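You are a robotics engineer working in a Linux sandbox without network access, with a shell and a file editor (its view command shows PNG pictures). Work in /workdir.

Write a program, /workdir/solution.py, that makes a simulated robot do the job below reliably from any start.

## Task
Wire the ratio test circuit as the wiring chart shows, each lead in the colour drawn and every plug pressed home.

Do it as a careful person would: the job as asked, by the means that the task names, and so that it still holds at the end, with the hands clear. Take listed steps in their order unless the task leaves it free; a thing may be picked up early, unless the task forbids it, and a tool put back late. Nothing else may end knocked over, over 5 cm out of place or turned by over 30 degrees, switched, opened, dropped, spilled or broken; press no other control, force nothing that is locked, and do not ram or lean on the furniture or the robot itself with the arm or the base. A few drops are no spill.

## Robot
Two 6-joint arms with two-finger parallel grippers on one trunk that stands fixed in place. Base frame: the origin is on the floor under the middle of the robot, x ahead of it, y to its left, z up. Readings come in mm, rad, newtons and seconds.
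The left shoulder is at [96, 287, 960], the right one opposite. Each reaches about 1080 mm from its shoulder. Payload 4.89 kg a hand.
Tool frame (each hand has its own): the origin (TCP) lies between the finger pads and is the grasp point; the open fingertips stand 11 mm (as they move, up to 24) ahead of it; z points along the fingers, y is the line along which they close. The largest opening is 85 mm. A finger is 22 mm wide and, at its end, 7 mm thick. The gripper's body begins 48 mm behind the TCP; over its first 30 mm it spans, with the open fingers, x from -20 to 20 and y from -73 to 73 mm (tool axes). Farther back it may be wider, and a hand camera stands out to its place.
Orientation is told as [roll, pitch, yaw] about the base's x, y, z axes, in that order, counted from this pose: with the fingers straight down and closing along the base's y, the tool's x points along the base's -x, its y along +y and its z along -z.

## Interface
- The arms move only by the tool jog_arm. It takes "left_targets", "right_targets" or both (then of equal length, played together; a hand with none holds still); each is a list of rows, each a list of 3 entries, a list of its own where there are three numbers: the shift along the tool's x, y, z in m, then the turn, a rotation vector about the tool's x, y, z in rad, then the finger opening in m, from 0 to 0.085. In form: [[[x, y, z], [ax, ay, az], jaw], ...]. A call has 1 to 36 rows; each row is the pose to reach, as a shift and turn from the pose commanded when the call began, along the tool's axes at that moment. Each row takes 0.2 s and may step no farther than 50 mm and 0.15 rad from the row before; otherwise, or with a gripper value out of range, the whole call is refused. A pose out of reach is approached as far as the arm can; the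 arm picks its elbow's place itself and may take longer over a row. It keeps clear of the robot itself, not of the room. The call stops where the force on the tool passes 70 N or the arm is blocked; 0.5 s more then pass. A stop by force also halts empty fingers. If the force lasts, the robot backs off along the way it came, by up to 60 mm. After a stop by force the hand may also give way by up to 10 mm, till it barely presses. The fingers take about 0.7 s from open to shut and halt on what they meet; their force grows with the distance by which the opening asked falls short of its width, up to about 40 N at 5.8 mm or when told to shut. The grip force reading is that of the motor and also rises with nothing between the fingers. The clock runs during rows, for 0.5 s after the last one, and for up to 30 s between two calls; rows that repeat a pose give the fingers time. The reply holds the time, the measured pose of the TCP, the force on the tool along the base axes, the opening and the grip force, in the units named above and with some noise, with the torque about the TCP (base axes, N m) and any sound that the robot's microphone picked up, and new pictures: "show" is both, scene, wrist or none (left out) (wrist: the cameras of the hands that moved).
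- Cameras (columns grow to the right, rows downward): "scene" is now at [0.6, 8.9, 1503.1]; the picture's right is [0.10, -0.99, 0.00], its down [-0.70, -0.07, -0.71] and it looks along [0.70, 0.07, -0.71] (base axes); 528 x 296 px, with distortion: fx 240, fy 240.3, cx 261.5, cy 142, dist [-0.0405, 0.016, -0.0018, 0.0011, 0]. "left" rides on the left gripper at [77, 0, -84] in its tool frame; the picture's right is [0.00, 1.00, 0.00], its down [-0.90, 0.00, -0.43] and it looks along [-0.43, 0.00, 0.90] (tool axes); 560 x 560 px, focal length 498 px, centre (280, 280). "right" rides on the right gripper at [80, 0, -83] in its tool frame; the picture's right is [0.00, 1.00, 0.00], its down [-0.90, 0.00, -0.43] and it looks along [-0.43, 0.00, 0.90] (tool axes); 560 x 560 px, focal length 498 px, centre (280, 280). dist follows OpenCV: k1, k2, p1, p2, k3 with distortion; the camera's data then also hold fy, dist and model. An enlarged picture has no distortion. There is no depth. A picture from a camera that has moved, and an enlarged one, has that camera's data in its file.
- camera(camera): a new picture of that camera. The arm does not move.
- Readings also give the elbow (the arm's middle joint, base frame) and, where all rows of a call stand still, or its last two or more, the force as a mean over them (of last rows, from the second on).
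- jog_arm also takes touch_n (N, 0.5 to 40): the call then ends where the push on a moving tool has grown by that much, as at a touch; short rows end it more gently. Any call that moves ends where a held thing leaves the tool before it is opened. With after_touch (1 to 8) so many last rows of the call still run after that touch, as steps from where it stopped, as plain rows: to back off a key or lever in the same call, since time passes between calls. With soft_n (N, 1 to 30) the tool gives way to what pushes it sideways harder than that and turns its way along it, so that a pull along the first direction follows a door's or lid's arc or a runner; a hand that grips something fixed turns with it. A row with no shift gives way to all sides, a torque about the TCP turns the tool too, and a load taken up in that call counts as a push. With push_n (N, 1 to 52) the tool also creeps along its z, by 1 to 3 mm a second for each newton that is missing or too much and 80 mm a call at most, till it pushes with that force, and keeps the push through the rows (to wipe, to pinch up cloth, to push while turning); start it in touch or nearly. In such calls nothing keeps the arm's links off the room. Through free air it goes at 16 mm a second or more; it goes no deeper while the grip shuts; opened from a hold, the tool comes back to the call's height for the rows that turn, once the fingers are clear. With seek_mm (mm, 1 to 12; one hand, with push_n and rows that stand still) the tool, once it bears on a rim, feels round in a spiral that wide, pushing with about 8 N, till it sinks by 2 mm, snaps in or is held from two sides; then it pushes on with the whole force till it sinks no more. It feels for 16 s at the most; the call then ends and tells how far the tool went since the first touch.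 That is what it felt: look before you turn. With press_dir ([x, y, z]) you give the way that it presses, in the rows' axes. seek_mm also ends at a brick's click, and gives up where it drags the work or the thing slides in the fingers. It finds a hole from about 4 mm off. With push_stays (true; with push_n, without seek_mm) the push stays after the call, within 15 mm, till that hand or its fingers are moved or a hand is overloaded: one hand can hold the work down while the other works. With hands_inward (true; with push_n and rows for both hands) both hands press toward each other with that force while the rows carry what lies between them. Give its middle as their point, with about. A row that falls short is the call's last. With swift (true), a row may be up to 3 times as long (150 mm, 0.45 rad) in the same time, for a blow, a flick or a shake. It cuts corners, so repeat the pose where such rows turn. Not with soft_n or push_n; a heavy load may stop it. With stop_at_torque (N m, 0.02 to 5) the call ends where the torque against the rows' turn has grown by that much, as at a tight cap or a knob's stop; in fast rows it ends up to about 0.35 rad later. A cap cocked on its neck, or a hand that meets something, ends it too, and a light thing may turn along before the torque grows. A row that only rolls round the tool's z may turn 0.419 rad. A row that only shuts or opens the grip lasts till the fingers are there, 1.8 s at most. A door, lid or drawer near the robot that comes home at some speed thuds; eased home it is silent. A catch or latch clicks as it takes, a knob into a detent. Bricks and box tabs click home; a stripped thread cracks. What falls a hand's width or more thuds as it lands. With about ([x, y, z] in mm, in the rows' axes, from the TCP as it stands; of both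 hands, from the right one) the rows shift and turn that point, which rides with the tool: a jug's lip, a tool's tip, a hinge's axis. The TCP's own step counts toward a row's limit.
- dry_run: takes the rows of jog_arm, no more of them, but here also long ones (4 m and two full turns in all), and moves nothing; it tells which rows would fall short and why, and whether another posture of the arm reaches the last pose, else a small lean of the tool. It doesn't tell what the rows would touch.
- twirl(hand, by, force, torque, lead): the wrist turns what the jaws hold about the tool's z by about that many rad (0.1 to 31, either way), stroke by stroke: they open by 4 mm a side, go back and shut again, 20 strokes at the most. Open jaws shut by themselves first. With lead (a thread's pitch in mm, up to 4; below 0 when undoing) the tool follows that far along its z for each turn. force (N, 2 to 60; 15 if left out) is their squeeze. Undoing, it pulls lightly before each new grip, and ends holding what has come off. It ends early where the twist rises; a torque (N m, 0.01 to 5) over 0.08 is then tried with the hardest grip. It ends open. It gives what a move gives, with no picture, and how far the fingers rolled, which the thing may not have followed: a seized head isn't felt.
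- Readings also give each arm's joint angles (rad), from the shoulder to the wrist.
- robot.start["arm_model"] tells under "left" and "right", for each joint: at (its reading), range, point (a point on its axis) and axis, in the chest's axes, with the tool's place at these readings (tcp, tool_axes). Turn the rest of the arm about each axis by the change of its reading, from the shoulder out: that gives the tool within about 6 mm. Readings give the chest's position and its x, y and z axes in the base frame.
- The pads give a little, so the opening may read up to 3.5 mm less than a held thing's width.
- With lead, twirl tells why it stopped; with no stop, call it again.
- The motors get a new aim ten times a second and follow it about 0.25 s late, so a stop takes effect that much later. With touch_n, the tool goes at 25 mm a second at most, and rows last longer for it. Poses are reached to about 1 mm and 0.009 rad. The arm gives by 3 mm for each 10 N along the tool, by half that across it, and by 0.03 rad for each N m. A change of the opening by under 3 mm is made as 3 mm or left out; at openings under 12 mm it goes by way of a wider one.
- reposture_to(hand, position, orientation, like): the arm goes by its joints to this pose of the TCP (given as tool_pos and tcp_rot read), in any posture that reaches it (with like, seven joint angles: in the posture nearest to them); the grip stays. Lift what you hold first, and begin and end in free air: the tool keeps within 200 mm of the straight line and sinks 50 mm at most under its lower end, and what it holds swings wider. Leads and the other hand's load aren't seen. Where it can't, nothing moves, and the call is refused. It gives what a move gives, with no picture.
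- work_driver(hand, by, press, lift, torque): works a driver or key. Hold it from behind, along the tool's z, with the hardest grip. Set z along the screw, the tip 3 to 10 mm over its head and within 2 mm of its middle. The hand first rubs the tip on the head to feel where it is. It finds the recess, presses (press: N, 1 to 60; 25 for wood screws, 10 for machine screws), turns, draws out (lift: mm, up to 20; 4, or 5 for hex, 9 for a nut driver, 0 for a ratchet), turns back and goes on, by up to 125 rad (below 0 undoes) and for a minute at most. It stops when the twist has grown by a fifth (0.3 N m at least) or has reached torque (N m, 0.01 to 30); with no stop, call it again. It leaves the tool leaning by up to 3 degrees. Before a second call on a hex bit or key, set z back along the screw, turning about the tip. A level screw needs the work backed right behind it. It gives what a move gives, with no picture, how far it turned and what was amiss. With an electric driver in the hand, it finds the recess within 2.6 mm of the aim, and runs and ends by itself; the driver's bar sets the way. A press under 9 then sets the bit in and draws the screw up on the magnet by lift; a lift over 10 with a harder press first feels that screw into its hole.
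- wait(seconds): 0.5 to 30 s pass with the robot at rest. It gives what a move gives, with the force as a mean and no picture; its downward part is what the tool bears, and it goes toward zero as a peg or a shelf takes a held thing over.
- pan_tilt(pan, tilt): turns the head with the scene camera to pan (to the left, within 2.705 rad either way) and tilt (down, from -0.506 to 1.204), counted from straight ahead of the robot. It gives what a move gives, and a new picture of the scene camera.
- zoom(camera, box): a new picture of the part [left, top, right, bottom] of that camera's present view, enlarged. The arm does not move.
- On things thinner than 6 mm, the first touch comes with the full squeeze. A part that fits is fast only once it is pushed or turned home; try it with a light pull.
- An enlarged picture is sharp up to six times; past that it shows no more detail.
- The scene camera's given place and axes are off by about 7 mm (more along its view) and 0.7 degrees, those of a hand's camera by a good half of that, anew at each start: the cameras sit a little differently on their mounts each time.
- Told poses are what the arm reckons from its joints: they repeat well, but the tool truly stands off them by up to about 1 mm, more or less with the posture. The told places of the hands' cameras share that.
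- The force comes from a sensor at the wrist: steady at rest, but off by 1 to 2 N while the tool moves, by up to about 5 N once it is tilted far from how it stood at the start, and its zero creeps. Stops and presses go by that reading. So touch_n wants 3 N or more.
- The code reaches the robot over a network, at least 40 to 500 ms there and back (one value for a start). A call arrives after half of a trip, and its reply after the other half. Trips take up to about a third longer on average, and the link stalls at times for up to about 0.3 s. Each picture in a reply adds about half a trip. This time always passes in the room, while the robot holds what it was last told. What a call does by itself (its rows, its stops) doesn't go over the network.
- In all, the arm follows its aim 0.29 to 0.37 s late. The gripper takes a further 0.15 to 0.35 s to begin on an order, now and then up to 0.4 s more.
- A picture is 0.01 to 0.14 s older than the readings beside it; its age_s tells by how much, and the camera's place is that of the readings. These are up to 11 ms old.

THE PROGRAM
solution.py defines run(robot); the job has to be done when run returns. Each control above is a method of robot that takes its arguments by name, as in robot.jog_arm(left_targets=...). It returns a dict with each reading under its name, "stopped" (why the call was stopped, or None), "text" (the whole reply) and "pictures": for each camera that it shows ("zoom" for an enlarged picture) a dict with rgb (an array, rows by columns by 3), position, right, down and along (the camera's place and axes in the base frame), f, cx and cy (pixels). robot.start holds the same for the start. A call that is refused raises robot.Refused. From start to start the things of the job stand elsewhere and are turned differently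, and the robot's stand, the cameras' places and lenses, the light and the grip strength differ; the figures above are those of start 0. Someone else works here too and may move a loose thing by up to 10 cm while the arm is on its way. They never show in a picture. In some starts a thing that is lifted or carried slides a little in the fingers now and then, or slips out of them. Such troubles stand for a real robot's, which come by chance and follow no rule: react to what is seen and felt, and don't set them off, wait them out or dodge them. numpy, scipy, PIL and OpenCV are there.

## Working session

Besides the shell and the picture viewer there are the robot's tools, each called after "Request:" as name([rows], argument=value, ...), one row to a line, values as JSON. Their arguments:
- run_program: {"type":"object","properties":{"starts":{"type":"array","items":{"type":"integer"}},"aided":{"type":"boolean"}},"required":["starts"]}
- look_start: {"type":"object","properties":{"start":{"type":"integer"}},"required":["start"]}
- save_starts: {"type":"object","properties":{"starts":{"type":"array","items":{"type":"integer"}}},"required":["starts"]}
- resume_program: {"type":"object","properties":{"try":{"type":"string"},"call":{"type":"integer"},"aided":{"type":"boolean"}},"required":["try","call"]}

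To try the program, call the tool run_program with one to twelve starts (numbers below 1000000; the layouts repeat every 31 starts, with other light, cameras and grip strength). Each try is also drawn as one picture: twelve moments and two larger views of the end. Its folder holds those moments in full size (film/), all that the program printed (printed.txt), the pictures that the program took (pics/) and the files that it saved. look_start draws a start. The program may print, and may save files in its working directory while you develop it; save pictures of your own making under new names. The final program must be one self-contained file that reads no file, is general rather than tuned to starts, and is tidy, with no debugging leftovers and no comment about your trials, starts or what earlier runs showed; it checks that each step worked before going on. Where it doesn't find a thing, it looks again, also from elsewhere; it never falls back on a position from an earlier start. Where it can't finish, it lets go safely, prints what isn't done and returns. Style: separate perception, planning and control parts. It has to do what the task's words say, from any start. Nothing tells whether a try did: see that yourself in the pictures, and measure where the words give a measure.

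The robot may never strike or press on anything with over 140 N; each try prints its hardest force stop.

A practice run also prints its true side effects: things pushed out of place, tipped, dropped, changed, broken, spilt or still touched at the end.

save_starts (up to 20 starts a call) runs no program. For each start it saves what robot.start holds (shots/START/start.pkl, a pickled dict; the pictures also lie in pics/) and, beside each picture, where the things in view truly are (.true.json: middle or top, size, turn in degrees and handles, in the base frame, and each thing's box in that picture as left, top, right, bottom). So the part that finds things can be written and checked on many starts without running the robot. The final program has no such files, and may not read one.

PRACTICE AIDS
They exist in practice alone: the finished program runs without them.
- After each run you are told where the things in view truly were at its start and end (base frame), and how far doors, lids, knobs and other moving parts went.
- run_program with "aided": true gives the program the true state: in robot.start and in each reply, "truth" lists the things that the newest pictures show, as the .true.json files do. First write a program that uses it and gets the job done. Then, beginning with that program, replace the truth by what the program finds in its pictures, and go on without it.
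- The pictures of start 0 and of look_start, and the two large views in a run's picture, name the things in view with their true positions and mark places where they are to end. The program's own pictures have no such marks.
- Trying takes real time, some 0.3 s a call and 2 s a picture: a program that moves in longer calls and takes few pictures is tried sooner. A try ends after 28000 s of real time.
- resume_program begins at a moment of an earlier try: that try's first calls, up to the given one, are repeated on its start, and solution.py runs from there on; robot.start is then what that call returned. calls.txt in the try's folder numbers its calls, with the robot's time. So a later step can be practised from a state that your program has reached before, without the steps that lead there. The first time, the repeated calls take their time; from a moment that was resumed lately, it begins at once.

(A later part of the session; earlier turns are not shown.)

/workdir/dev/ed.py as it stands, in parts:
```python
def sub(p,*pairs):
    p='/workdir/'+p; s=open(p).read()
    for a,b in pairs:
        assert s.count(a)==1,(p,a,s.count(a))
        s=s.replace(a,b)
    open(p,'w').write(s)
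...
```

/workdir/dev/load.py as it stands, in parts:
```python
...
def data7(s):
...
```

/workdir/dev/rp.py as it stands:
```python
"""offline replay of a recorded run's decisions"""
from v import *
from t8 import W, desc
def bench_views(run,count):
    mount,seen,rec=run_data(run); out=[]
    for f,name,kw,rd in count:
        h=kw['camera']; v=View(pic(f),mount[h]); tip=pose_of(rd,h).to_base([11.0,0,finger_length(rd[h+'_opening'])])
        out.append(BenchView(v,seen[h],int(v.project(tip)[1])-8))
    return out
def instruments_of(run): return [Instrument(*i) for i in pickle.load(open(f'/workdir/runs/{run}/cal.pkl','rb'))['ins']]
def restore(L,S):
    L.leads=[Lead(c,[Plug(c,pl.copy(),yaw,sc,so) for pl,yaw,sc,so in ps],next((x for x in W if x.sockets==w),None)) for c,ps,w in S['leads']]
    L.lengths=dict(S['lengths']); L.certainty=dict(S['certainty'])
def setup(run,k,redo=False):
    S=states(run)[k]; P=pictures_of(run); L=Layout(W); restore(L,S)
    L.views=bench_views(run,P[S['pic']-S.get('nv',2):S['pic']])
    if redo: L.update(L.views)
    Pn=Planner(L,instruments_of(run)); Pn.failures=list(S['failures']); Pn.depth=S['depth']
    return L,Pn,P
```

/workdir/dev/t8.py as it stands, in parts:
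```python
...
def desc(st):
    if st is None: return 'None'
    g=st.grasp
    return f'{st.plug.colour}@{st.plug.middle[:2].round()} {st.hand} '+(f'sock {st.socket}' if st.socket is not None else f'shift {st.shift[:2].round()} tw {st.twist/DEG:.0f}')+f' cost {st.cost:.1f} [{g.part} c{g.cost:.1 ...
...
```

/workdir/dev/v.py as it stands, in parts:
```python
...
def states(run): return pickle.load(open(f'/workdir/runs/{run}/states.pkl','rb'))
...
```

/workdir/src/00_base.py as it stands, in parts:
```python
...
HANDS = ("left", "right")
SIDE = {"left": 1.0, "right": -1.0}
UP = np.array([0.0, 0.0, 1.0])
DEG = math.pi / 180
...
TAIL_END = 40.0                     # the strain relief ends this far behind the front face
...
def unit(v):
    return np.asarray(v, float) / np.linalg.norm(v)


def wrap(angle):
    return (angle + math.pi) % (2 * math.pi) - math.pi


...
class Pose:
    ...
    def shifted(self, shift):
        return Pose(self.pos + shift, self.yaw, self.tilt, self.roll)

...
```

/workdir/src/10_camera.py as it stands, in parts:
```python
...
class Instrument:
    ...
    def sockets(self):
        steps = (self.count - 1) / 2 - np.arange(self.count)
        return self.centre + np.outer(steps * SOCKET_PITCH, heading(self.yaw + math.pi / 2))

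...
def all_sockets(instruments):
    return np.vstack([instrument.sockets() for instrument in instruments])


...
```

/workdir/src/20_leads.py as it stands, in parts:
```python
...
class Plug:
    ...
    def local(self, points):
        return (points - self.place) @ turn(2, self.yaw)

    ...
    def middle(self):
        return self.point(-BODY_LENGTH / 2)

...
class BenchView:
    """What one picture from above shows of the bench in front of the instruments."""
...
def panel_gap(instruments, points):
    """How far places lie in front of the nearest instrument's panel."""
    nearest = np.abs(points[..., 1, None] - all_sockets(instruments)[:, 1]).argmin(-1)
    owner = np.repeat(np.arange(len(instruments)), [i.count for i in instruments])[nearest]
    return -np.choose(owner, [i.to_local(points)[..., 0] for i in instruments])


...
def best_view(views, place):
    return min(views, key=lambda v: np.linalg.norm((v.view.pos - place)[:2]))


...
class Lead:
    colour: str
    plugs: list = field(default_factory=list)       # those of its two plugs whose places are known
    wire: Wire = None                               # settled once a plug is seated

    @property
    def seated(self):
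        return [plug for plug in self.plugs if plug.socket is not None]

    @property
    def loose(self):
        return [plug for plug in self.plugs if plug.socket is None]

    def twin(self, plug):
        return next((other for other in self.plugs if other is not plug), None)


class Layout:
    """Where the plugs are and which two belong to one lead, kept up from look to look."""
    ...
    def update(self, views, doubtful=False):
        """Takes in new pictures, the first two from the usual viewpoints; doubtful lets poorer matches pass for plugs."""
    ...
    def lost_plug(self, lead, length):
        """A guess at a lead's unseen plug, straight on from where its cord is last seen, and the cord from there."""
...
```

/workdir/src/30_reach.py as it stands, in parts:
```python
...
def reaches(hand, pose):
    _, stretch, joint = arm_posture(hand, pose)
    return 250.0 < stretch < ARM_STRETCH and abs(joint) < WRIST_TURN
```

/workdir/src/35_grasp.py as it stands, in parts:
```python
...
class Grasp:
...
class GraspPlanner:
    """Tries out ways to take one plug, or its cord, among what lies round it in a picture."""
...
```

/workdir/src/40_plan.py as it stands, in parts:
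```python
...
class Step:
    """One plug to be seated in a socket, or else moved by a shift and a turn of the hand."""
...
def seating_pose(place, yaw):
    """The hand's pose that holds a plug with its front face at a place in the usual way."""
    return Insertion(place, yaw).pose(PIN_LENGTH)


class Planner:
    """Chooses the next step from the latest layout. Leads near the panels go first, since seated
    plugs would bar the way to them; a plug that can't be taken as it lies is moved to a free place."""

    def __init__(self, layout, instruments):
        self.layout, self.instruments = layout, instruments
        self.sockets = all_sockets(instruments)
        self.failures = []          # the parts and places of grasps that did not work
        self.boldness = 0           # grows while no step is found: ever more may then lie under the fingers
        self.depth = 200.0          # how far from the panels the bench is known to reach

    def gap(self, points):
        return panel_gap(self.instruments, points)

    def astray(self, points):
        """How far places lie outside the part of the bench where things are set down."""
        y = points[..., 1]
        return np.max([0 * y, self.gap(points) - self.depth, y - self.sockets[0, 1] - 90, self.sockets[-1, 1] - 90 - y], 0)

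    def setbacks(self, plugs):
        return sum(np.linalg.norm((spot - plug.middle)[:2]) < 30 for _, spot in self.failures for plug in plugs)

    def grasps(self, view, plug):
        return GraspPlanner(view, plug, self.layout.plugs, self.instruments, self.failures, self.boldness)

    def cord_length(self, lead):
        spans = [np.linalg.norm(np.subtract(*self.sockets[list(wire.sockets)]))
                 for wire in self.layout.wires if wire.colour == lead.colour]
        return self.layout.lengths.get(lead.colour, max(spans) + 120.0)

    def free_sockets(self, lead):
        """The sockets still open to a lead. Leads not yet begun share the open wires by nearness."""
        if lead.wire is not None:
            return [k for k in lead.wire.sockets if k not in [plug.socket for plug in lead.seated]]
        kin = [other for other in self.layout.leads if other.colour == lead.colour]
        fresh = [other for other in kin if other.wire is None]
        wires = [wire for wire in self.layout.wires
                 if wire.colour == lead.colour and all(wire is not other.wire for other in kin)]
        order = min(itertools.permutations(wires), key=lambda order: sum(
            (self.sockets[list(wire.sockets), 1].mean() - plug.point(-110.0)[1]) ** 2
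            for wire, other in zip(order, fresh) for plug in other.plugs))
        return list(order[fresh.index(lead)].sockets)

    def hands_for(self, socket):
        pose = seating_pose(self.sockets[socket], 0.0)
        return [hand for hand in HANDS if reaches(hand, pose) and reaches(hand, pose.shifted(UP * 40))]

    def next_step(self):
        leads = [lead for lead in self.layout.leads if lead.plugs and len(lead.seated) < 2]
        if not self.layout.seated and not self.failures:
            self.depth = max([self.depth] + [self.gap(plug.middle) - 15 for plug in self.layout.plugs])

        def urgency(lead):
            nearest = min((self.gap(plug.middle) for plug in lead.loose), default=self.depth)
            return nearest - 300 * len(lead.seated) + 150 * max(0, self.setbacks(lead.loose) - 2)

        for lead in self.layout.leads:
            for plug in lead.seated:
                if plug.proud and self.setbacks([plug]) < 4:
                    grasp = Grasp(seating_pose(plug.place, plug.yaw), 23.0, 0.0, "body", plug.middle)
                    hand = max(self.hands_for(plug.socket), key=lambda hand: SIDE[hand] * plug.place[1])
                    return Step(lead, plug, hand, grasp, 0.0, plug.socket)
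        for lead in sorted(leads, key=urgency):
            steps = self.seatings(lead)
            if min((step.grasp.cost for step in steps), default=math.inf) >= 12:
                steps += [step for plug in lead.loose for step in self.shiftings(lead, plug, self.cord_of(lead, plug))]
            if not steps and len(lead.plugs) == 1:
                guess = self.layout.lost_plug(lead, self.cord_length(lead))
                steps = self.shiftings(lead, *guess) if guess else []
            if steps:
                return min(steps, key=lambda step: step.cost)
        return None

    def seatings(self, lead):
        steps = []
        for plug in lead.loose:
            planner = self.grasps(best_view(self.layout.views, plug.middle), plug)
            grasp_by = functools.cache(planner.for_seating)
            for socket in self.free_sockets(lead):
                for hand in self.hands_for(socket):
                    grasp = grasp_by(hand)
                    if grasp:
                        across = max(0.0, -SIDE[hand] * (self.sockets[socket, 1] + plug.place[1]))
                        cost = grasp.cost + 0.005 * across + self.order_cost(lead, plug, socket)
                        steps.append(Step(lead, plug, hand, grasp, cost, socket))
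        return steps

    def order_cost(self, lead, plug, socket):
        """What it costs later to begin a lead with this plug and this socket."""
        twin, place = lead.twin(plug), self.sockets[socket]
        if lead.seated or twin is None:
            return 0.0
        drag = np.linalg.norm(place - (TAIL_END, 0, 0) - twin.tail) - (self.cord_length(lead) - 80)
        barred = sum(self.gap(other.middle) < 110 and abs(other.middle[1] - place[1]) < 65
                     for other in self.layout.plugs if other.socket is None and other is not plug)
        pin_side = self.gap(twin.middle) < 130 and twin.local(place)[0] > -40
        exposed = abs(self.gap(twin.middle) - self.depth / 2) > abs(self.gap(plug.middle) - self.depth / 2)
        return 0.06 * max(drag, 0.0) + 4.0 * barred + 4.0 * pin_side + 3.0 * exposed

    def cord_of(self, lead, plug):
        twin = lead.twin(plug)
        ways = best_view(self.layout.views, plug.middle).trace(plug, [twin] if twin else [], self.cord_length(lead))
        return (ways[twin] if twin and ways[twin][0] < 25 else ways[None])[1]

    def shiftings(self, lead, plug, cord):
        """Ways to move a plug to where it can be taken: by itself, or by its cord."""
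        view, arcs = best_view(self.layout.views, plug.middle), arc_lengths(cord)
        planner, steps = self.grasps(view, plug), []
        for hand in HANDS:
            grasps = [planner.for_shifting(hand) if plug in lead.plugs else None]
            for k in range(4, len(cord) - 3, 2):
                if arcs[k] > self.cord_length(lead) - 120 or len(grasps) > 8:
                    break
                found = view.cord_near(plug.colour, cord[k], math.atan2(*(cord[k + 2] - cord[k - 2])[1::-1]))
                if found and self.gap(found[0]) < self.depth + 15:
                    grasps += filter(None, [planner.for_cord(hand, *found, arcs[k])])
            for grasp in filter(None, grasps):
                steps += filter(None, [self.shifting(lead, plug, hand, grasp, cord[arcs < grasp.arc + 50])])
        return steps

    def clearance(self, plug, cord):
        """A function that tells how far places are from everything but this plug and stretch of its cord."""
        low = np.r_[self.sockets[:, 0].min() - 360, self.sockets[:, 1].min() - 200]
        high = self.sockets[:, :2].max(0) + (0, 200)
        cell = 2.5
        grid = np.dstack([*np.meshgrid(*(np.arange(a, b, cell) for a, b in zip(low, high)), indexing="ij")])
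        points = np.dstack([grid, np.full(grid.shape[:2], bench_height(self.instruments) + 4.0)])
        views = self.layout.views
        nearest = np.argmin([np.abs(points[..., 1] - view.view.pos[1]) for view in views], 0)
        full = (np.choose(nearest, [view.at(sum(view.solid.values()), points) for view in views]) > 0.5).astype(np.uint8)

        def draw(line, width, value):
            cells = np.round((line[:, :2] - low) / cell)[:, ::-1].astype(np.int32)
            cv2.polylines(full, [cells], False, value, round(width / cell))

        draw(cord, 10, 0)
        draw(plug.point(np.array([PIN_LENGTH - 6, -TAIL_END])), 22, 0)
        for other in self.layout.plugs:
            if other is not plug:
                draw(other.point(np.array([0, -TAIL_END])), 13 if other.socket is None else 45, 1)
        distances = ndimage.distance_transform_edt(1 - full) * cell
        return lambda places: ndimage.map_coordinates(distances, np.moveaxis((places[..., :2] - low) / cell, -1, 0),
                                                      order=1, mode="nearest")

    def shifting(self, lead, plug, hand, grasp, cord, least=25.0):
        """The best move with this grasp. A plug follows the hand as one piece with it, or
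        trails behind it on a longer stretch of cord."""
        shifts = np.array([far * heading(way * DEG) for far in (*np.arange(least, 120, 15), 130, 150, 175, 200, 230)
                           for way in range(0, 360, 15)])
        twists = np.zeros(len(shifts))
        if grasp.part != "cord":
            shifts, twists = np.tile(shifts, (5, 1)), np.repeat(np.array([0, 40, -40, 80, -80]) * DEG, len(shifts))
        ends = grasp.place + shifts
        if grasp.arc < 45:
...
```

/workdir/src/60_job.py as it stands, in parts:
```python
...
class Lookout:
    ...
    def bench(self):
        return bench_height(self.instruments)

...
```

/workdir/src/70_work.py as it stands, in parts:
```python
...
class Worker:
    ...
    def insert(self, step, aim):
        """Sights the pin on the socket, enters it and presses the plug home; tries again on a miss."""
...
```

View /workdir/tmp/v.png

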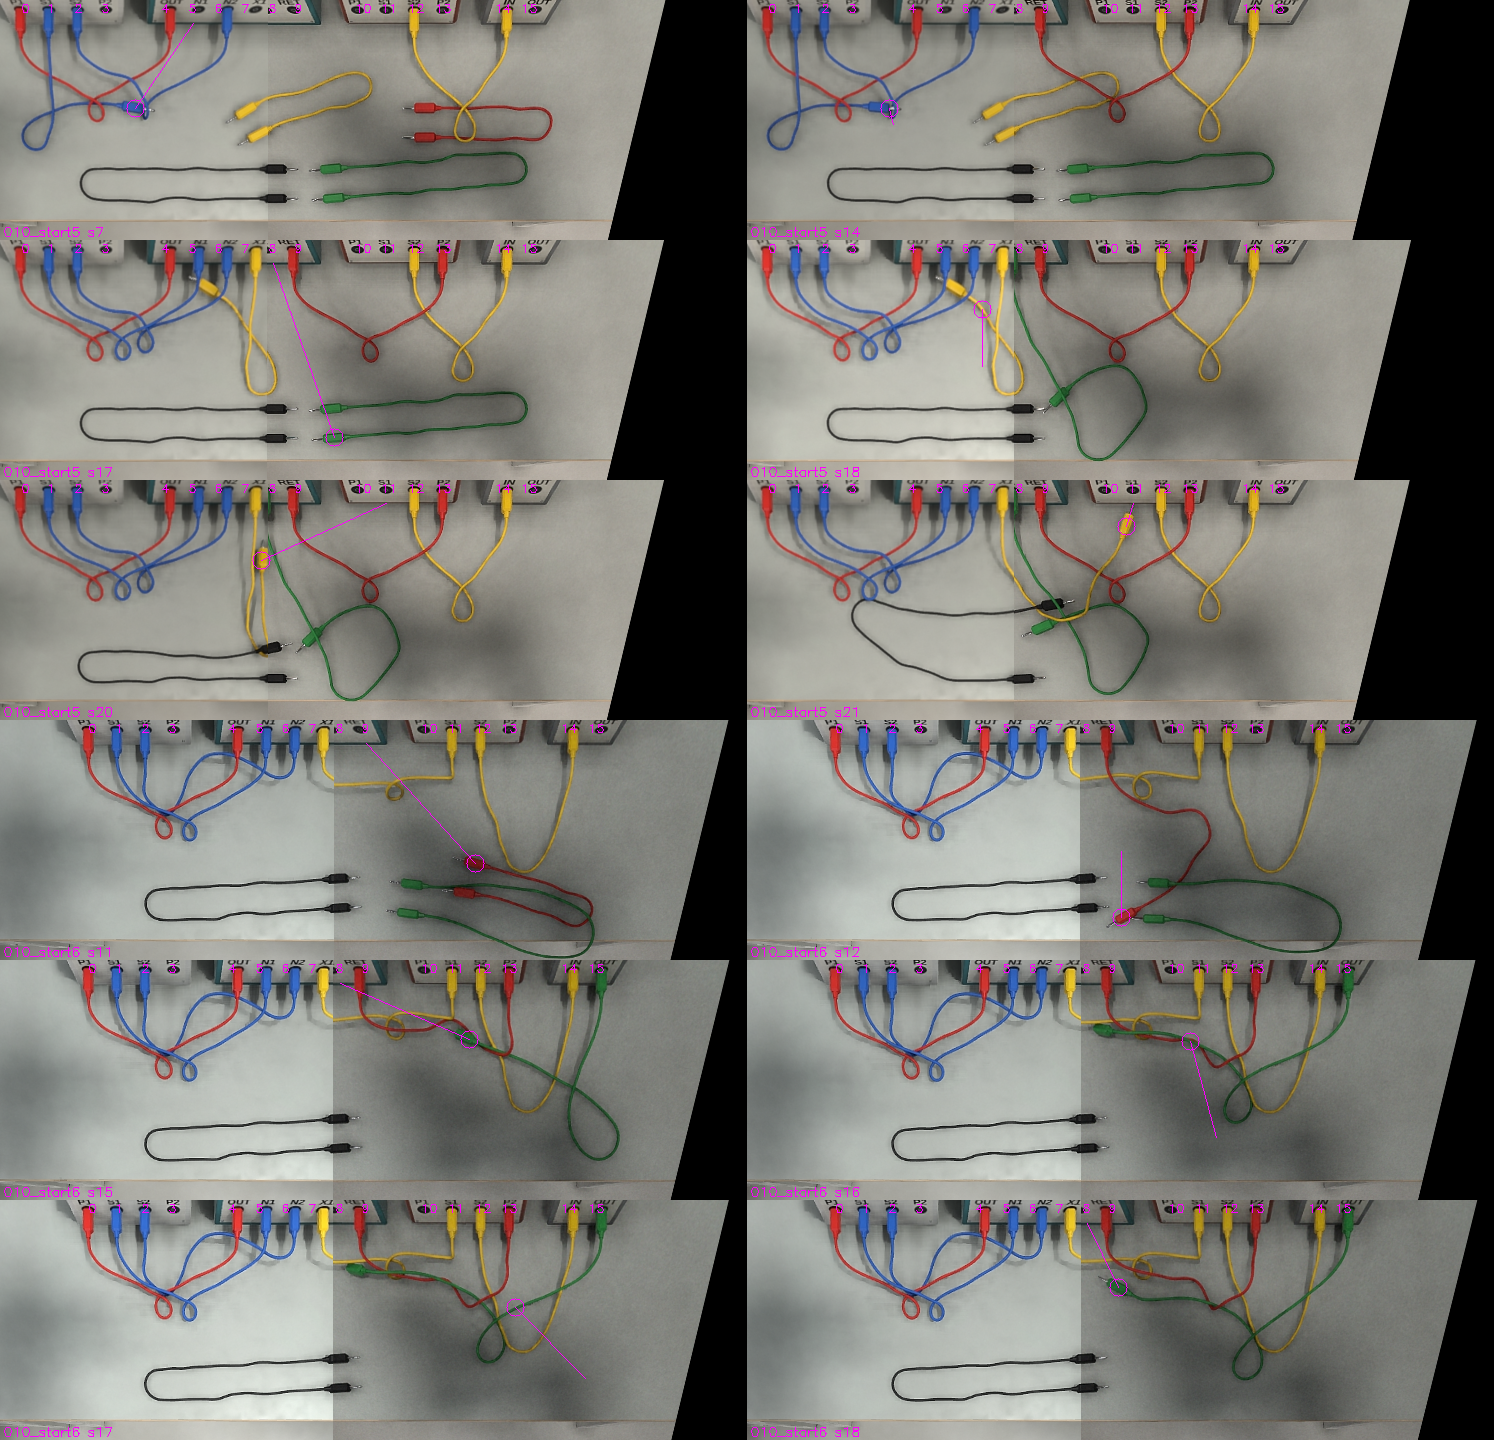

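```bash
cd /workdir/dev && cat > t16.py <<'E'
"""first seatings: where the socket is relative to the plug, where the twin ends, and how many steps the lead still took"""
from rp import *
rows=[]
for run in sys.argv[1:]:
    S=states(run); ins=instruments_of(run); so=all_sockets(ins)
    for k,(a,b) in enumerate(zip(S,S[1:])):
        st=a['step']
        if not st or st['socket'] is None: continue
        for n,((c,ps,w),(_,qs,w2)) in enumerate(zip(a['leads'],b['leads'])):
            if w is None and w2 is not None and len(ps)==2 and len(qs)==2:
                P=sorted([Plug(c,*p) for p in ps],key=lambda p:np.linalg.norm(p.middle-st['place'])); T=[Plug(c,*q) for q in qs if q[3] is None][0]
                more=0
                for s in S[k+1:]:
                    if all(q[3] is not None for q in s['leads'][n][1]) and len(s['leads'][n][1])==2: break
                    d=s['step']
                    if d and d['desc'].startswith(c): more+=1
                rows.append((w2,st['socket'],f"{run[4:]:7s} {'far ' if P[0].place[0]<P[1].place[0] else 'near'} behind {-(P[0].local(so[st['socket']])[0]):4.0f} dy {-(so[st['socket'],1]-P[0].place[1])*np.sign(P[0].yaw):4.0f} gap {panel_gap(ins,P[1].middle):3.0f} -> gap {panel_gap(ins,T.middle):3.0f} ahead {(T.middle[1]-so[st['socket'],1])*np.sign(P[0].yaw):4.0f} steps {more}"))
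for w,s,t in sorted(rows): print(w,s,t)
E
python3 t16.py 009_start0 009_start3 010_start{1,2,4,5,6,7}
```

```text
(0, 4) 0 start0  far  behind  149 dy  190 gap  16 -> gap  59 ahead   96 steps 1
(0, 4) 0 start1  near behind   12 dy   75 gap 211 -> gap 207 ahead   58 steps 19
(0, 4) 0 start2  far  behind  181 dy  179 gap  28 -> gap  72 ahead   69 steps 1
(0, 4) 0 start3  far  behind  206 dy  190 gap  37 -> gap  73 ahead   84 steps 1
(0, 4) 0 start4  far  behind  184 dy  171 gap  41 -> gap  65 ahead   68 steps 1
(0, 4) 0 start5  far  behind  203 dy  199 gap  39 -> gap  75 ahead   74 steps 1
(0, 4) 0 start6  far  behind  212 dy  206 gap  41 -> gap  78 ahead   80 steps 2
(0, 4) 0 start7  far  behind  168 dy  166 gap  36 -> gap  71 ahead   72 steps 1
(1, 5) 1 start0  far  behind  142 dy   91 gap 146 -> gap 136 ahead   99 steps 1
(1, 5) 1 start1  far  behind  170 dy -182 gap 170 -> gap  33 ahead   23 steps 48
(1, 5) 1 start3  far  behind  175 dy  187 gap 186 -> gap 183 ahead  124 steps 1
(1, 5) 1 start4  far  behind  172 dy  186 gap 125 -> gap 126 ahead  121 steps 1
(1, 5) 1 start5  far  behind  150 dy  128 gap 127 -> gap 128 ahead  127 steps 7
(1, 5) 1 start6  far  behind  124 dy  144 gap 139 -> gap 143 ahead  103 steps 1
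(1, 5) 1 start7  far  behind   67 dy  149 gap 135 -> gap 136 ahead  121 steps 1
(1, 5) 5 start2  far  behind  284 dy  251 gap  43 -> gap  89 ahead  125 steps 3
(2, 6) 2 start6  far  behind  202 dy  314 gap  51 -> gap  65 ahead  208 steps 1
(2, 6) 2 start7  far  behind  346 dy  360 gap  40 -> gap 105 ahead   93 steps 1
(2, 6) 6 start0  far  behind  127 dy  186 gap  45 -> gap  88 ahead   78 steps 1
(2, 6) 6 start1  far  behind  200 dy  204 gap  24 -> gap  73 ahead   73 steps 1
(2, 6) 6 start2  far  behind  120 dy  131 gap  33 -> gap  53 ahead   77 steps 1
(2, 6) 6 start3  far  behind  126 dy  151 gap  40 -> gap  66 ahead   75 steps 1
(2, 6) 6 start4  far  behind  120 dy  105 gap  56 -> gap  63 ahead   74 steps 1
(2, 6) 6 start5  near behind  112 dy  119 gap  95 -> gap  94 ahead  107 steps 1
(3, 10) 3 start0  far  behind   70 dy  173 gap 220 -> gap 216 ahead  144 steps 1
(3, 10) 3 start3  far  behind  117 dy  250 gap 224 -> gap 213 ahead  207 steps 1
(3, 10) 3 start4  far  behind  241 dy  186 gap 212 -> gap 212 ahead  182 steps 1
(3, 10) 3 start5  far  behind  266 dy  273 gap 122 -> gap 127 ahead  292 steps 1
(3, 10) 3 start6  far  behind  254 dy  267 gap 202 -> gap 202 ahead  244 steps 1
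(3, 10) 3 start7  far  behind  196 dy  269 gap 205 -> gap 205 ahead  237 steps 1
(3, 10) 10 start2  far  behind -152 dy -180 gap 209 -> gap 143 ahead -158 steps 1
(7, 11) 7 start0  far  behind   39 dy  -17 gap 150 -> gap  49 ahead   50 steps 3
(7, 11) 7 start2  far  behind   60 dy   29 gap 123 -> gap  54 ahead   53 steps 2
(7, 11) 7 start3  far  behind  -60 dy   33 gap 138 -> gap 100 ahead   50 steps 1
(7, 11) 7 start4  far  behind  -32 dy  -52 gap 145 -> gap  97 ahead  -48 steps 1
(7, 11) 7 start5  far  behind   78 dy   -1 gap 133 -> gap  39 ahead   57 steps 4
(7, 11) 7 start6  far  behind   39 dy   62 gap 134 -> gap 101 ahead   78 steps 1
(7, 11) 11 start1  far  behind  193 dy  185 gap 118 -> gap 131 ahead  102 steps 1
(7, 11) 11 start7  near behind  195 dy  200 gap 110 -> gap 113 ahead  137 steps 1
(8, 15) 8 start0  far  behind -115 dy -121 gap 185 -> gap 162 ahead -132 steps 1
(8, 15) 8 start2  far  behind -144 dy -119 gap 206 -> gap 145 ahead -155 steps 1
(8, 15) 8 start3  far  behind  -61 dy  -75 gap 153 -> gap 153 ahead -133 steps 3
(8, 15) 8 start4  far  behind -129 dy -122 gap 224 -> gap 162 ahead -138 steps 1
(8, 15) 8 start5  far  behind  -54 dy  -75 gap 218 -> gap 201 ahead  -59 steps 1
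(8, 15) 8 start7  far  behind  -88 dy -185 gap 198 -> gap  91 ahead -141 steps 2
(8, 15) 15 start6  far  behind  282 dy  296 gap  81 -> gap  81 ahead  194 steps 4
(9, 13) 9 start0  near behind -142 dy -113 gap 140 -> gap 129 ahead -134 steps 1
(9, 13) 9 start2  near behind -196 dy -203 gap 160 -> gap 206 ahead -195 steps 1
(9, 13) 9 start3  far  behind -203 dy -163 gap 139 -> gap  83 ahead -174 steps 1
(9, 13) 9 start6  near behind -186 dy -146 gap 224 -> gap 257 ahead  -18 steps 2
(9, 13) 9 start7  near behind -118 dy -195 gap 161 -> gap 224 ahead -162 steps 1
(9, 13) 13 start1  far  behind   77 dy   49 gap 117 -> gap  85 ahead   73 steps 1
(9, 13) 13 start4  far  behind  127 dy   77 gap 128 -> gap 128 ahead   76 steps 1
(9, 13) 13 start5  far  behind   40 dy   40 gap 128 -> gap  67 ahead   64 steps 1
(12, 14) 12 start2  near behind   60 dy   45 gap 138 -> gap 140 ahead   25 steps 1
(12, 14) 12 start7  near behind   46 dy   70 gap 100 -> gap 100 ahead   70 steps 3
(12, 14) 14 start0  near behind  125 dy  152 gap 100 -> gap 108 ahead  116 steps 1
(12, 14) 14 start1  far  behind  136 dy  132 gap  31 -> gap  59 ahead   68 steps 1
(12, 14) 14 start3  far  behind  140 dy  150 gap  42 -> gap  72 ahead   71 steps 1
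(12, 14) 14 start4  far  behind  140 dy  110 gap  52 -> gap  66 ahead   77 steps 1
(12, 14) 14 start5  far  behind  177 dy  160 gap  34 -> gap  67 ahead   77 steps 1
(12, 14) 14 start6  near behind  128 dy  158 gap 108 -> gap 115 ahead  110 steps 1
```

```bash
cd /workdir/dev && cat > t17.py <<'E'
"""cord shifts: the plug's true motion against the shift"""
from rp import *
import re
for run in sys.argv[1:]:
    S=states(run)
    for k,(a,b) in enumerate(zip(S,S[1:])):
        st=a['step']
        if not st or st['shift'] is None or '[cord' not in st['desc'] or len(b['failures'])>len(a['failures']): continue
        c=st['desc'].split('@')[0]; xy=np.array(re.findall(r'-?\d+',st['desc'].split(']')[0]),float); arc=float(re.search(r'arc(\d+)',st['desc']).group(1))
        for (cc,ps,w),(_,qs,_) in zip(a['leads'],b['leads']):
            P=[Plug(cc,*p) for p in ps if p[3] is None]
            p=[x for x in P if cc==c and np.linalg.norm(x.middle[:2]-xy)<3]
            if not p: continue
            p=p[0]; m=p.middle.copy(); link=0.95*arc+24
            for share in np.linspace(0.05,1,20):
                away=(m-st['place']-share*st['shift'])*(1,1,0); m-=away*max(1-link/np.linalg.norm(away),0)
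            Q=[Plug(cc,*q) for q in qs if q[3] is None]
            u=unit((st['place']-p.middle)*(1,1,0)); F=np.array([u,np.cross(UP,u)])
            print(run[4:],k,c,'arc',arc,'shift',(F@st['shift']).round(),'trail',(F@(m-p.middle)).round(),'true',[((F@(q.middle-p.middle)).round(),round(wrap(q.yaw-p.yaw)/DEG)) for q in Q])
E
python3 t17.py 009_start0 009_start3 010_start{1,2,4,5,6,7} | sed 's/array//g'
```

```text
start0 0 red arc 30.0 shift [-33.  44.] trail [0. 0.] true [(([-35.,  42.]), -2), (([-20., -29.]), 3)]
start0 8 yellow arc 90.0 shift [  21. -113.] trail [ 59. -34.] true [(([76., -6.]), -77)]
start0 11 blue arc 30.0 shift [-1. 40.] trail [14.  6.] true [(([-1., 40.]), 0), (([-11., -27.]), 2)]
start0 15 red arc 90.0 shift [127. -28.] trail [133. -12.] true [(([ 96., -27.]), 5), (([129., -16.]), -7)]
start0 20 red arc 40.0 shift [ 94. -90.] trail [107. -52.] true [(([  78., -115.]), 25), (([ 94., -82.]), -7)]
start1 6 red arc 50.0 shift [113. 133.] trail [136.  83.] true [(([110., 107.]), 30), (([87., 27.]), 15)]
start1 12 red arc 160.0 shift [ 31. -79.] trail [ 34. -10.] true [(([ 37., -18.]), -29)]
start1 15 red arc 160.0 shift [ 21. -51.] trail [27. -4.] true [(([78., -3.]), -4)]
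start1 19 red arc 110.0 shift [ 35. -20.] trail [31. -3.] true [(([81.,  3.]), -7)]
start1 20 red arc 70.0 shift [-212.  -89.] trail [-51. -39.] true [(([-171.,  -13.]), -81)]
start2 24 blue arc 40.0 shift [ 44. -90.] trail [ 67. -43.] true [(([ 50., -84.]), 16)]
start5 19 yellow arc 110.0 shift [ 55. -84.] trail [ 73. -22.] true [(([87., 30.]), -58)]
start7 17 green arc 90.0 shift [78. 34.] trail [85. 10.] true [(([ 36., -11.]), 3), (([75., 33.]), 9)]
start7 19 green arc 20.0 shift [44. 33.] trail [48. 14.] true [(([41., 52.]), -28)]
```

```bash
cd /workdir && cp -r src src_v10 && cat dev/ed.py && python3 - <<'E'
import sys; sys.path.insert(0,'dev')
from ed import *
sub('src/20_leads.py',
("""    wire: Wire = None                               # settled once a plug is seated
""","""    wire: Wire = None                               # settled once a plug is seated
    tries: int = 0                                  # steps spent on it since a plug of it was seated
"""))
s=open('src/40_plan.py').read()
a=s.index('class Planner:'); b=s.index('    def cord_of(')
new='''class Planner:
    """Chooses the next step from the latest layout. It takes the leads in the order in which the wired
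    ones are least in the way of the rest; a plug that can't be taken as it lies is moved to a free place."""
    ROUND = 12                      # tries at a lead, ever bolder, before the others have their turn

    def __init__(self, layout, instruments):
        self.layout, self.instruments = layout, instruments
        self.sockets = all_sockets(instruments)
        self.failures = []          # the parts and places of grasps that did not work
        self.stuck = 0              # looks in a row after which no step was found
        self.depth = 200.0          # how far from the panels the bench is known to reach

    def gap(self, points):
        return panel_gap(self.instruments, points)

    def astray(self, points):
        """How far places lie outside the part of the bench where things are set down."""
        y = points[..., 1]
        return np.max([0 * y, self.gap(points) - self.depth, y - self.sockets[0, 1] - 90, self.sockets[-1, 1] - 90 - y], 0)

    def grasps(self, view, lead, plug):
        boldness = self.stuck + 4 * (lead.tries % self.ROUND) // self.ROUND
        return GraspPlanner(view, plug, self.layout.plugs, self.instruments, self.failures, boldness)

    def cord_length(self, colour):
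        spans = [np.linalg.norm(np.subtract(*self.sockets[list(wire.sockets)]))
                 for wire in self.layout.wires if wire.colour == colour]
        return self.layout.lengths.get(colour, max(spans) + 120.0)

    def wire_for(self, lead):
        """The wire of the chart that a lead is to be. Leads not yet begun share the open ones by nearness."""
        if lead.wire is not None:
            return lead.wire
        kin = [other for other in self.layout.leads if other.colour == lead.colour]
        fresh = [other for other in kin if other.wire is None]
        wires = [wire for wire in self.layout.wires
                 if wire.colour == lead.colour and all(wire is not other.wire for other in kin)]
        order = min(itertools.permutations(wires), key=lambda order: sum(
            (self.sockets[list(wire.sockets), 1].mean() - plug.point(-110.0)[1]) ** 2
            for wire, other in zip(order, fresh) for plug in other.plugs))
        return order[fresh.index(lead)]

    def free_sockets(self, lead):
        return [k for k in self.wire_for(lead).sockets if k not in [plug.socket for plug in lead.seated]]

    def hands_for(self, socket):
        pose = seating_pose(self.sockets[socket], 0.0)
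        return [hand for hand in HANDS if reaches(hand, pose) and reaches(hand, pose.shifted(UP * 40))]

    def next_step(self):
        layout = self.layout
        if not layout.seated and not any(lead.tries for lead in layout.leads):
            self.depth = max([self.depth] + [self.gap(plug.middle) - 15 for plug in layout.plugs])
        for lead in layout.leads:
            for plug in lead.seated:
                if plug.proud and lead.tries < 4:
                    grasp = Grasp(seating_pose(plug.place, plug.yaw), 23.0, 0.0, "body", plug.middle)
                    hand = max(self.hands_for(plug.socket), key=lambda hand: SIDE[hand] * plug.place[1])
                    return Step(lead, plug, hand, grasp, 0.0, plug.socket)
        leads = [lead for lead in layout.leads if lead.plugs and len(lead.seated) < 2]
        handicaps = {lead: regret - 20.0 * len(lead.seated) + 60.0 * (lead.tries // self.ROUND)
                     for lead, regret in zip(leads, self.regrets(leads))}
        best, least = None, math.inf
        for lead in sorted(leads, key=handicaps.get):
            step = self.step_for(lead) if handicaps[lead] < least else None
            if step and handicaps[lead] + step.cost < least:
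                best, least = step, handicaps[lead] + step.cost
        return best

    def step_for(self, lead):
        steps = self.seatings(lead)
        if min((step.grasp.cost for step in steps), default=math.inf) >= 8:
            steps += [step for plug in lead.loose for step in self.shiftings(lead, plug, self.cord_of(lead, plug))]
        if not steps and len(lead.plugs) == 1:
            guess = self.layout.lost_plug(lead, self.cord_length(lead.colour))
            steps = self.shiftings(lead, *guess) if guess else []
        return min(steps, key=lambda step: step.cost, default=None)

    def seatings(self, lead):
        steps, wired = [], [other.wire for other in self.layout.leads if len(other.seated) == 2]
        for plug in lead.loose:
            planner = self.grasps(best_view(self.layout.views, plug.middle), lead, plug)
            grasp_by = functools.cache(planner.for_seating)
            for socket in self.free_sockets(lead):
                later, places = self.outlook(lead, plug, socket)
                later += sum(self.hindrance(wire, places[2]) for wire in wired)
                for hand in self.hands_for(socket):
                    grasp = grasp_by(hand)
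                    if grasp:
                        across = max(0.0, -SIDE[hand] * (self.sockets[socket, 1] + plug.place[1]))
                        steps.append(Step(lead, plug, hand, grasp, grasp.cost + 0.005 * across + later, socket))
        return steps

    def barred(self, socket, places):
        """How far (0 to 1) a plug in that socket keeps the fingers from places on the bench."""
        aside = np.abs(places[..., 1] - self.sockets[socket, 1])
        return np.clip((80 - aside) / 25, 0, 1) * np.clip((110 - self.gap(places)) / 50, 0, 1)

    def hindrance(self, wire, places):
        """What it costs to take plugs at places once a wire is made. Its cord lies in a V,
        with a curl at the point that pins catch in."""
        a, b = self.sockets[list(wire.sockets), 1]
        half, aside, gap = abs(a - b) / 2, np.abs(places[..., 1] - (a + b) / 2), self.gap(places)
        point = TAIL_END + 0.8 * math.sqrt(max(self.cord_length(wire.colour) ** 2 / 4 - half ** 2, 0))
        outside = np.hypot(np.maximum(gap - np.interp(aside, (0, half), (point, 70)), 0), np.maximum(aside - half, 0))
        curl = np.clip(1.5 - np.hypot(aside, gap - point + 15) / 40, 0, 1)
        return 5.0 * np.clip(1 - outside / 40, 0, 1) + 5.0 * curl + 8.0 * sum(self.barred(k, places) for k in wire.sockets)

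    def outlook(self, lead, plug, socket):
        """What it costs later to seat this plug in this socket now, and the places that must be free for it: its
        own, its twin's, and the one where the twin comes to lie. The cord is springy and keeps its U shape."""
        twin, place = lead.twin(plug), self.sockets[socket]
        if lead.seated or twin is None:
            return 0.0, np.array([plug.middle] * 3)
        way = math.copysign(1.0, twin.yaw)
        ahead = way * (place[1] - plug.place[1])
        nearer = np.interp(ahead, (-100, -30, 150), (0, 70, 55)) * (1.0 if plug.place[0] < twin.place[0] else -0.7 * (ahead > 0))
        gap = max(self.gap(twin.middle) - nearer, np.interp(ahead, (-100, -50), (70, 35)))
        aside = np.interp(ahead, (-400, -130, 0, 60, 150, 250), (300, 80, 50, -60, -140, -170))
        after = np.array([place[0] - gap, place[1] + way * aside, twin.place[2]])
        cost = 8.0 * self.barred(socket, after) + 0.1 * self.astray(after) + 0.01 * np.linalg.norm(after - twin.middle)
        return cost, np.array([plug.middle, twin.middle, after])

    def regrets(self, leads):
        """For each lead, how much more the rest of the job costs if it goes first than in the best order."""
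        wired = [lead.wire for lead in self.layout.leads if len(lead.seated) == 2]
        tables = []                 # for each lead and way to begin it: the cost now, and what each other lead adds
        for lead in leads:
            rows = [np.zeros(len(leads) + 1)] * (not lead.loose)
            for plug, socket in itertools.product(lead.loose, self.free_sockets(lead)):
                cost, places = self.outlook(lead, plug, socket)
                added = [self.hindrance(wire, places) @ (1.0, 0.5, 0.8) for wire in [*map(self.wire_for, leads), *wired]]
                rows.append(np.r_[added[:len(leads)], cost + sum(added[len(leads):])
                                  + 0.3 * max(0.0, 60 - self.gap(plug.middle))])
            tables.append(np.array(rows))

        def starting_with(k, done):
            return tables[k][:, [*done, -1]].sum(1).min() + rest(done | {k})

        @functools.cache
        def rest(done):
            return min((starting_with(k, done) for k in range(len(leads)) if k not in done), default=0.0)

        return [starting_with(k, frozenset()) - rest(frozenset()) for k in range(len(leads))]

'''
s=s[:a]+new+s[b:]
s=s.replace('self.cord_length(lead))','self.cord_length(lead.colour))').replace('self.cord_length(lead) ','self.cord_length(lead.colour) ')
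s=s.replace('planner, steps = self.grasps(view, plug), []','planner, steps = self.grasps(view, lead, plug), []')
open('src/40_plan.py','w').write(s)
E
grep -n "cord_length" src/40_plan.py; cat dev/load.py | head -40; sed -n 1,30p dev/t8.py
```

```text
def sub(p,*pairs):
    p='/workdir/'+p; s=open(p).read()
    for a,b in pairs:
        assert s.count(a)==1,(p,a,s.count(a))
        s=s.replace(a,b)
    open(p,'w').write(s)
def between(p,a,b):
    s=open('/workdir/'+p).read(); i=s.index(a); return s[i:s.index(b,i)]
64:    def cord_length(self, colour):
114:            guess = self.layout.lost_plug(lead, self.cord_length(lead.colour))
143:        point = TAIL_END + 0.8 * math.sqrt(max(self.cord_length(wire.colour) ** 2 / 4 - half ** 2, 0))
187:        ways = best_view(self.layout.views, plug.middle).trace(plug, [twin] if twin else [], self.cord_length(lead.colour))
197:                if arcs[k] > self.cord_length(lead.colour) - 120 or len(grasps) > 8:
262:            spare = self.cord_length(lead.colour) - grasp.arc - np.linalg.norm(ends - twin.tail, axis=1)
"""dev helpers: load sources and recorded runs"""
import glob, json, os, pickle, sys
import numpy as np, cv2
from PIL import Image
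np.set_printoptions(precision=2,suppress=True,linewidth=200)
for f in sorted(glob.glob('/workdir/src/*.py')):
    exec(compile(open(f).read(),f,'exec'),globals())
def pic(path):
    d=json.load(open(path[:-4]+'.json')); d['rgb']=np.array(Image.open(path).convert('RGB')); return d
def pics(run): return sorted(glob.glob(f'/workdir/runs/{run}/pics/*.png'))
def save(name,rgb): Image.fromarray(np.clip(rgb,0,255).astype(np.uint8)).save('/workdir/tmp/'+name)
def tile(ims,cols):
    h=max(i.shape[0] for i in ims); w=max(i.shape[1] for i in ims); rows=(len(ims)+cols-1)//cols
    W=np.zeros((rows*h,cols*w,3),np.uint8)
    for k,i in enumerate(ims):
        if i.ndim==2: i=np.dstack([i]*3)
        W[k//cols*h:k//cols*h+i.shape[0],k%cols*w:k%cols*w+i.shape[1]]=np.clip(i,0,255)
    return W
def data7(s):
    c=f'/workdir/tmp/cal7_{s}.pkl'; P=pics(f'007_start{s}')
    if not os.path.exists(c):
        V={h:[View(pic(p)) for p in P[3:-3] if h in p] for h in HANDS}
        ins=group_sockets(np.vstack([rough_sockets(V[h][0]) for h in HANDS]))
        out={}
        for h in HANDS:
            m,I,e,n=calibrate(V[h],ins,np.zeros(6)); out[h]=(m,[(i.centre,i.yaw,i.count) for i in I],n)
        pickle.dump(out,open(c,'wb'))
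    out=pickle.load(open(c,'rb'))
    mounts={h:out[h][0] for h in HANDS}
    ins=[Instrument(*out['left' if k<2 else 'right'][1][k]) for k in range(4)]
    return mounts,ins,{'left':View(pic(P[-3]),mounts['left']),'right':View(pic(P[-2]),mounts['right'])},P
RGB={'red':(255,0,0),'yellow':(255,255,0),'green':(0,255,0),'blue':(0,100,255),'black':(255,255,255)}
def share_image(B): return np.clip(sum(B.shares[c][...,None]*np.array(RGB[c]) for c in RGB),0,255).astype(np.uint8)
def draw_plug(im,view,p,z=1.0,col=(255,0,255),text=True):
    c=view.project(p.point(np.array([0,0,-32,-32.]),np.array([-6.5,6.5,6.5,-6.5])))*z+(z-1)/2
    cv2.polylines(im,[np.round(c*16).astype(np.int32)],True,col,1,cv2.LINE_AA,4)
    a=np.round(view.project(p.point(np.array([0,18.])))*z+(z-1)/2).astype(int)
    cv2.line(im,tuple(a[0]),tuple(a[1]),col,1,cv2.LINE_AA)
    if text: cv2.putText(im,f'{p.score*100:.0f}',tuple(a[1]),0,0.4,(0,0,0),1,cv2.LINE_AA)
def draw_path(im,view,pts,z=1.0,col=(255,255,255)):
from load import *
import time
W=[Wire(c,k) for c,k in (('red',(0,4)),('blue',(1,5)),('blue',(2,6)),('black',(3,10)),('yellow',(7,11)),('red',(9,13)),('yellow',(12,14)),('green',(8,15)))]
def desc(st):
    if st is None: return 'None'
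    g=st.grasp
    return f'{st.plug.colour}@{st.plug.middle[:2].round()} {st.hand} '+(f'sock {st.socket}' if st.socket is not None else f'shift {st.shift[:2].round()} tw {st.twist/DEG:.0f}')+f' cost {st.cost:.1f} [{g.part} c{g.cost:.1f} x{st.plug.local(g.place)[0]:.0f} arc{g.arc:.0f} o{g.opening:.0f} t{g.pose.tilt/DEG:.0f} r{g.pose.roll/DEG:.0f} y{g.pose.yaw/DEG:.0f} z{g.pose.pos[2]-740:.0f} sl{np.linalg.norm(g.slide):.0f}]'
if __name__=='__main__':
  for s in map(int,sys.argv[1:]):
    mounts,ins,V,P=data7(s); t=time.time()
    L=Layout(W); L.update([BenchView(V[h],ins,345) for h in HANDS]); t1=time.time()
    Pn=Planner(L,ins); st=Pn.next_step()
    print(s,{k:round(v) for k,v in L.lengths.items()},{k:round(v) for k,v in L.certainty.items()},round(Pn.depth),f'{t1-t:.1f} {time.time()-t1:.1f}')
    print('   NEXT',desc(st))
    for lead in L.leads:
        for p in lead.loose:
            se=[x for x in Pn.seatings(lead) if x.plug is p]
            if not se or min(x.grasp.cost for x in se)>3:
                t=time.time(); sh=Pn.shiftings(lead,p) if not se else []
                print('    ',desc(min(se+sh,key=lambda x:x.cost,default=None)),p.colour,round(float(Pn.gap(p.middle))),f'{time.time()-t:.1f}')
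```

```bash
cd /workdir/dev && cat > t18.py <<'E'
"""planned orders for the known layouts"""
from t8 import *
def layout(s):
    mounts,ins,V,P=data7(s); c=f'/workdir/tmp/lay7_{s}.pkl'; L=Layout(W); L.views=[BenchView(V[h],ins,345) for h in HANDS]
    if not os.path.exists(c):
        L.update(L.views); pickle.dump(([(l.colour,[(p.place,p.yaw) for p in l.plugs]) for l in L.leads],L.lengths),open(c,'wb'))
    ls,L.lengths=pickle.load(open(c,'rb')); L.leads=[Lead(c,[Plug(c,*p) for p in ps]) for c,ps in ls]
    return L,ins
for s in map(int,sys.argv[1:]):
    L,ins=layout(s); Pn=Planner(L,ins); out=[]; t=time.time(); first=desc(Pn.next_step()); t=time.time()-t
    while True:
        leads=[l for l in L.leads if len(l.seated)<2]
        if not leads: break
        r=Pn.regrets(leads); l=leads[int(np.argmin(np.array(r)+[0.001*min(Pn.gap(p.middle) for p in x.plugs) for x in leads]))]
        wired=[x.wire for x in L.leads if x.wire]
        opts=[(c+sum(Pn.hindrance(w,pl)@(1,.5,.8) for w in wired)+0.3*max(0,60-Pn.gap(p.middle)),k,'f' if p.place[0]<l.twin(p).place[0] else 'n') for p in l.plugs for k in Pn.free_sockets(l) for c,pl in [Pn.outlook(l,p,k)]]
        c,k,f=min(opts); out.append(f'{l.colour[:3]}{k}{f}:{c:.0f}')
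        l.wire=Pn.wire_for(l)
        for p,k in zip(l.plugs,l.wire.sockets): p.socket=k
    print(s,' '.join(out),'|',first[:50],f'{t:.1f}s')
E
python3 t18.py 0 1 2 3 4 5 6 7 8 9 10 11
```

```text
0 red0f:3 yel14f:0 blu5n:12 blu6f:0 red13n:7 yel11n:0 gre15f:2 bla3f:0 | yellow@[765. -90.] right sock 14 cost 0.3 [body c0 1.7s
1 yel14f:1 red0f:1 blu5n:2 blu6f:1 red13n:0 yel11n:0 bla3f:0 gre15f:1 | red@[780. 277.] left sock 0 cost 0.6 [body c0.0 x- 0.4s
2 red0f:1 blu5n:4 blu6f:0 red13n:1 yel14n:9 yel7n:0 gre15f:1 bla3f:0 | red@[794. 156.] left sock 0 cost 0.6 [body c0.0 x- 0.3s
3 red0f:1 yel14f:0 blu1f:0 blu6f:0 red13n:2 gre8f:1 yel7n:0 bla3f:0 | yellow@[ 779. -158.] right sock 14 cost 0.4 [body  0.4s
4 red0f:1 yel14f:2 blu1n:0 blu6f:2 red13n:0 yel11n:0 bla3n:1 gre15f:1 | red@[781. 315.] left sock 0 cost 0.6 [body c0.0 x- 0.4s
5 yel14f:1 red0f:1 blu5n:5 blu6f:1 red13n:2 yel11n:0 gre15f:1 bla3f:1 | red@[782. 338.] left sock 0 cost 0.6 [body c0.0 x- 0.4s
6 red0f:1 yel14f:0 blu5n:2 blu6f:2 yel7n:0 red13n:0 bla3f:1 gre15f:1 | yellow@[ 757. -134.] right sock 14 cost 0.3 [body  0.3s
7 red0f:1 yel14f:0 blu5n:4 blu6f:0 yel11f:3 red13n:13 gre15f:1 bla3f:0 | red@[783. 269.] left sock 0 cost 0.5 [body c0.0 x- 0.4s
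8 red0f:0 yel14f:1 blu5n:9 blu6f:1 red13n:1 yel11n:0 gre15f:1 bla3f:1 | red@[802. 368.] left sock 0 cost 0.5 [body c0.0 x- 0.5s
9 red0f:1 yel14f:1 blu5n:14 blu6f:1 red13n:10 yel11n:0 gre15f:1 bla3f:0 | yellow@[ 791. -149.] right sock 14 cost 0.6 [body  0.3s
10 red0f:1 yel14f:1 blu5n:9 blu6f:1 red9n:16 gre15n:1 yel11f:3 bla3f:1 | yellow@[777. -62.] right sock 14 cost 0.5 [body c0 0.3s
11 red0f:0 yel14f:1 blu1n:1 blu6f:1 yel11n:0 red13n:1 bla3f:1 gre15f:1 | red@[793. 268.] left sock 0 cost 0.4 [body c0.0 x- 0.2s
```

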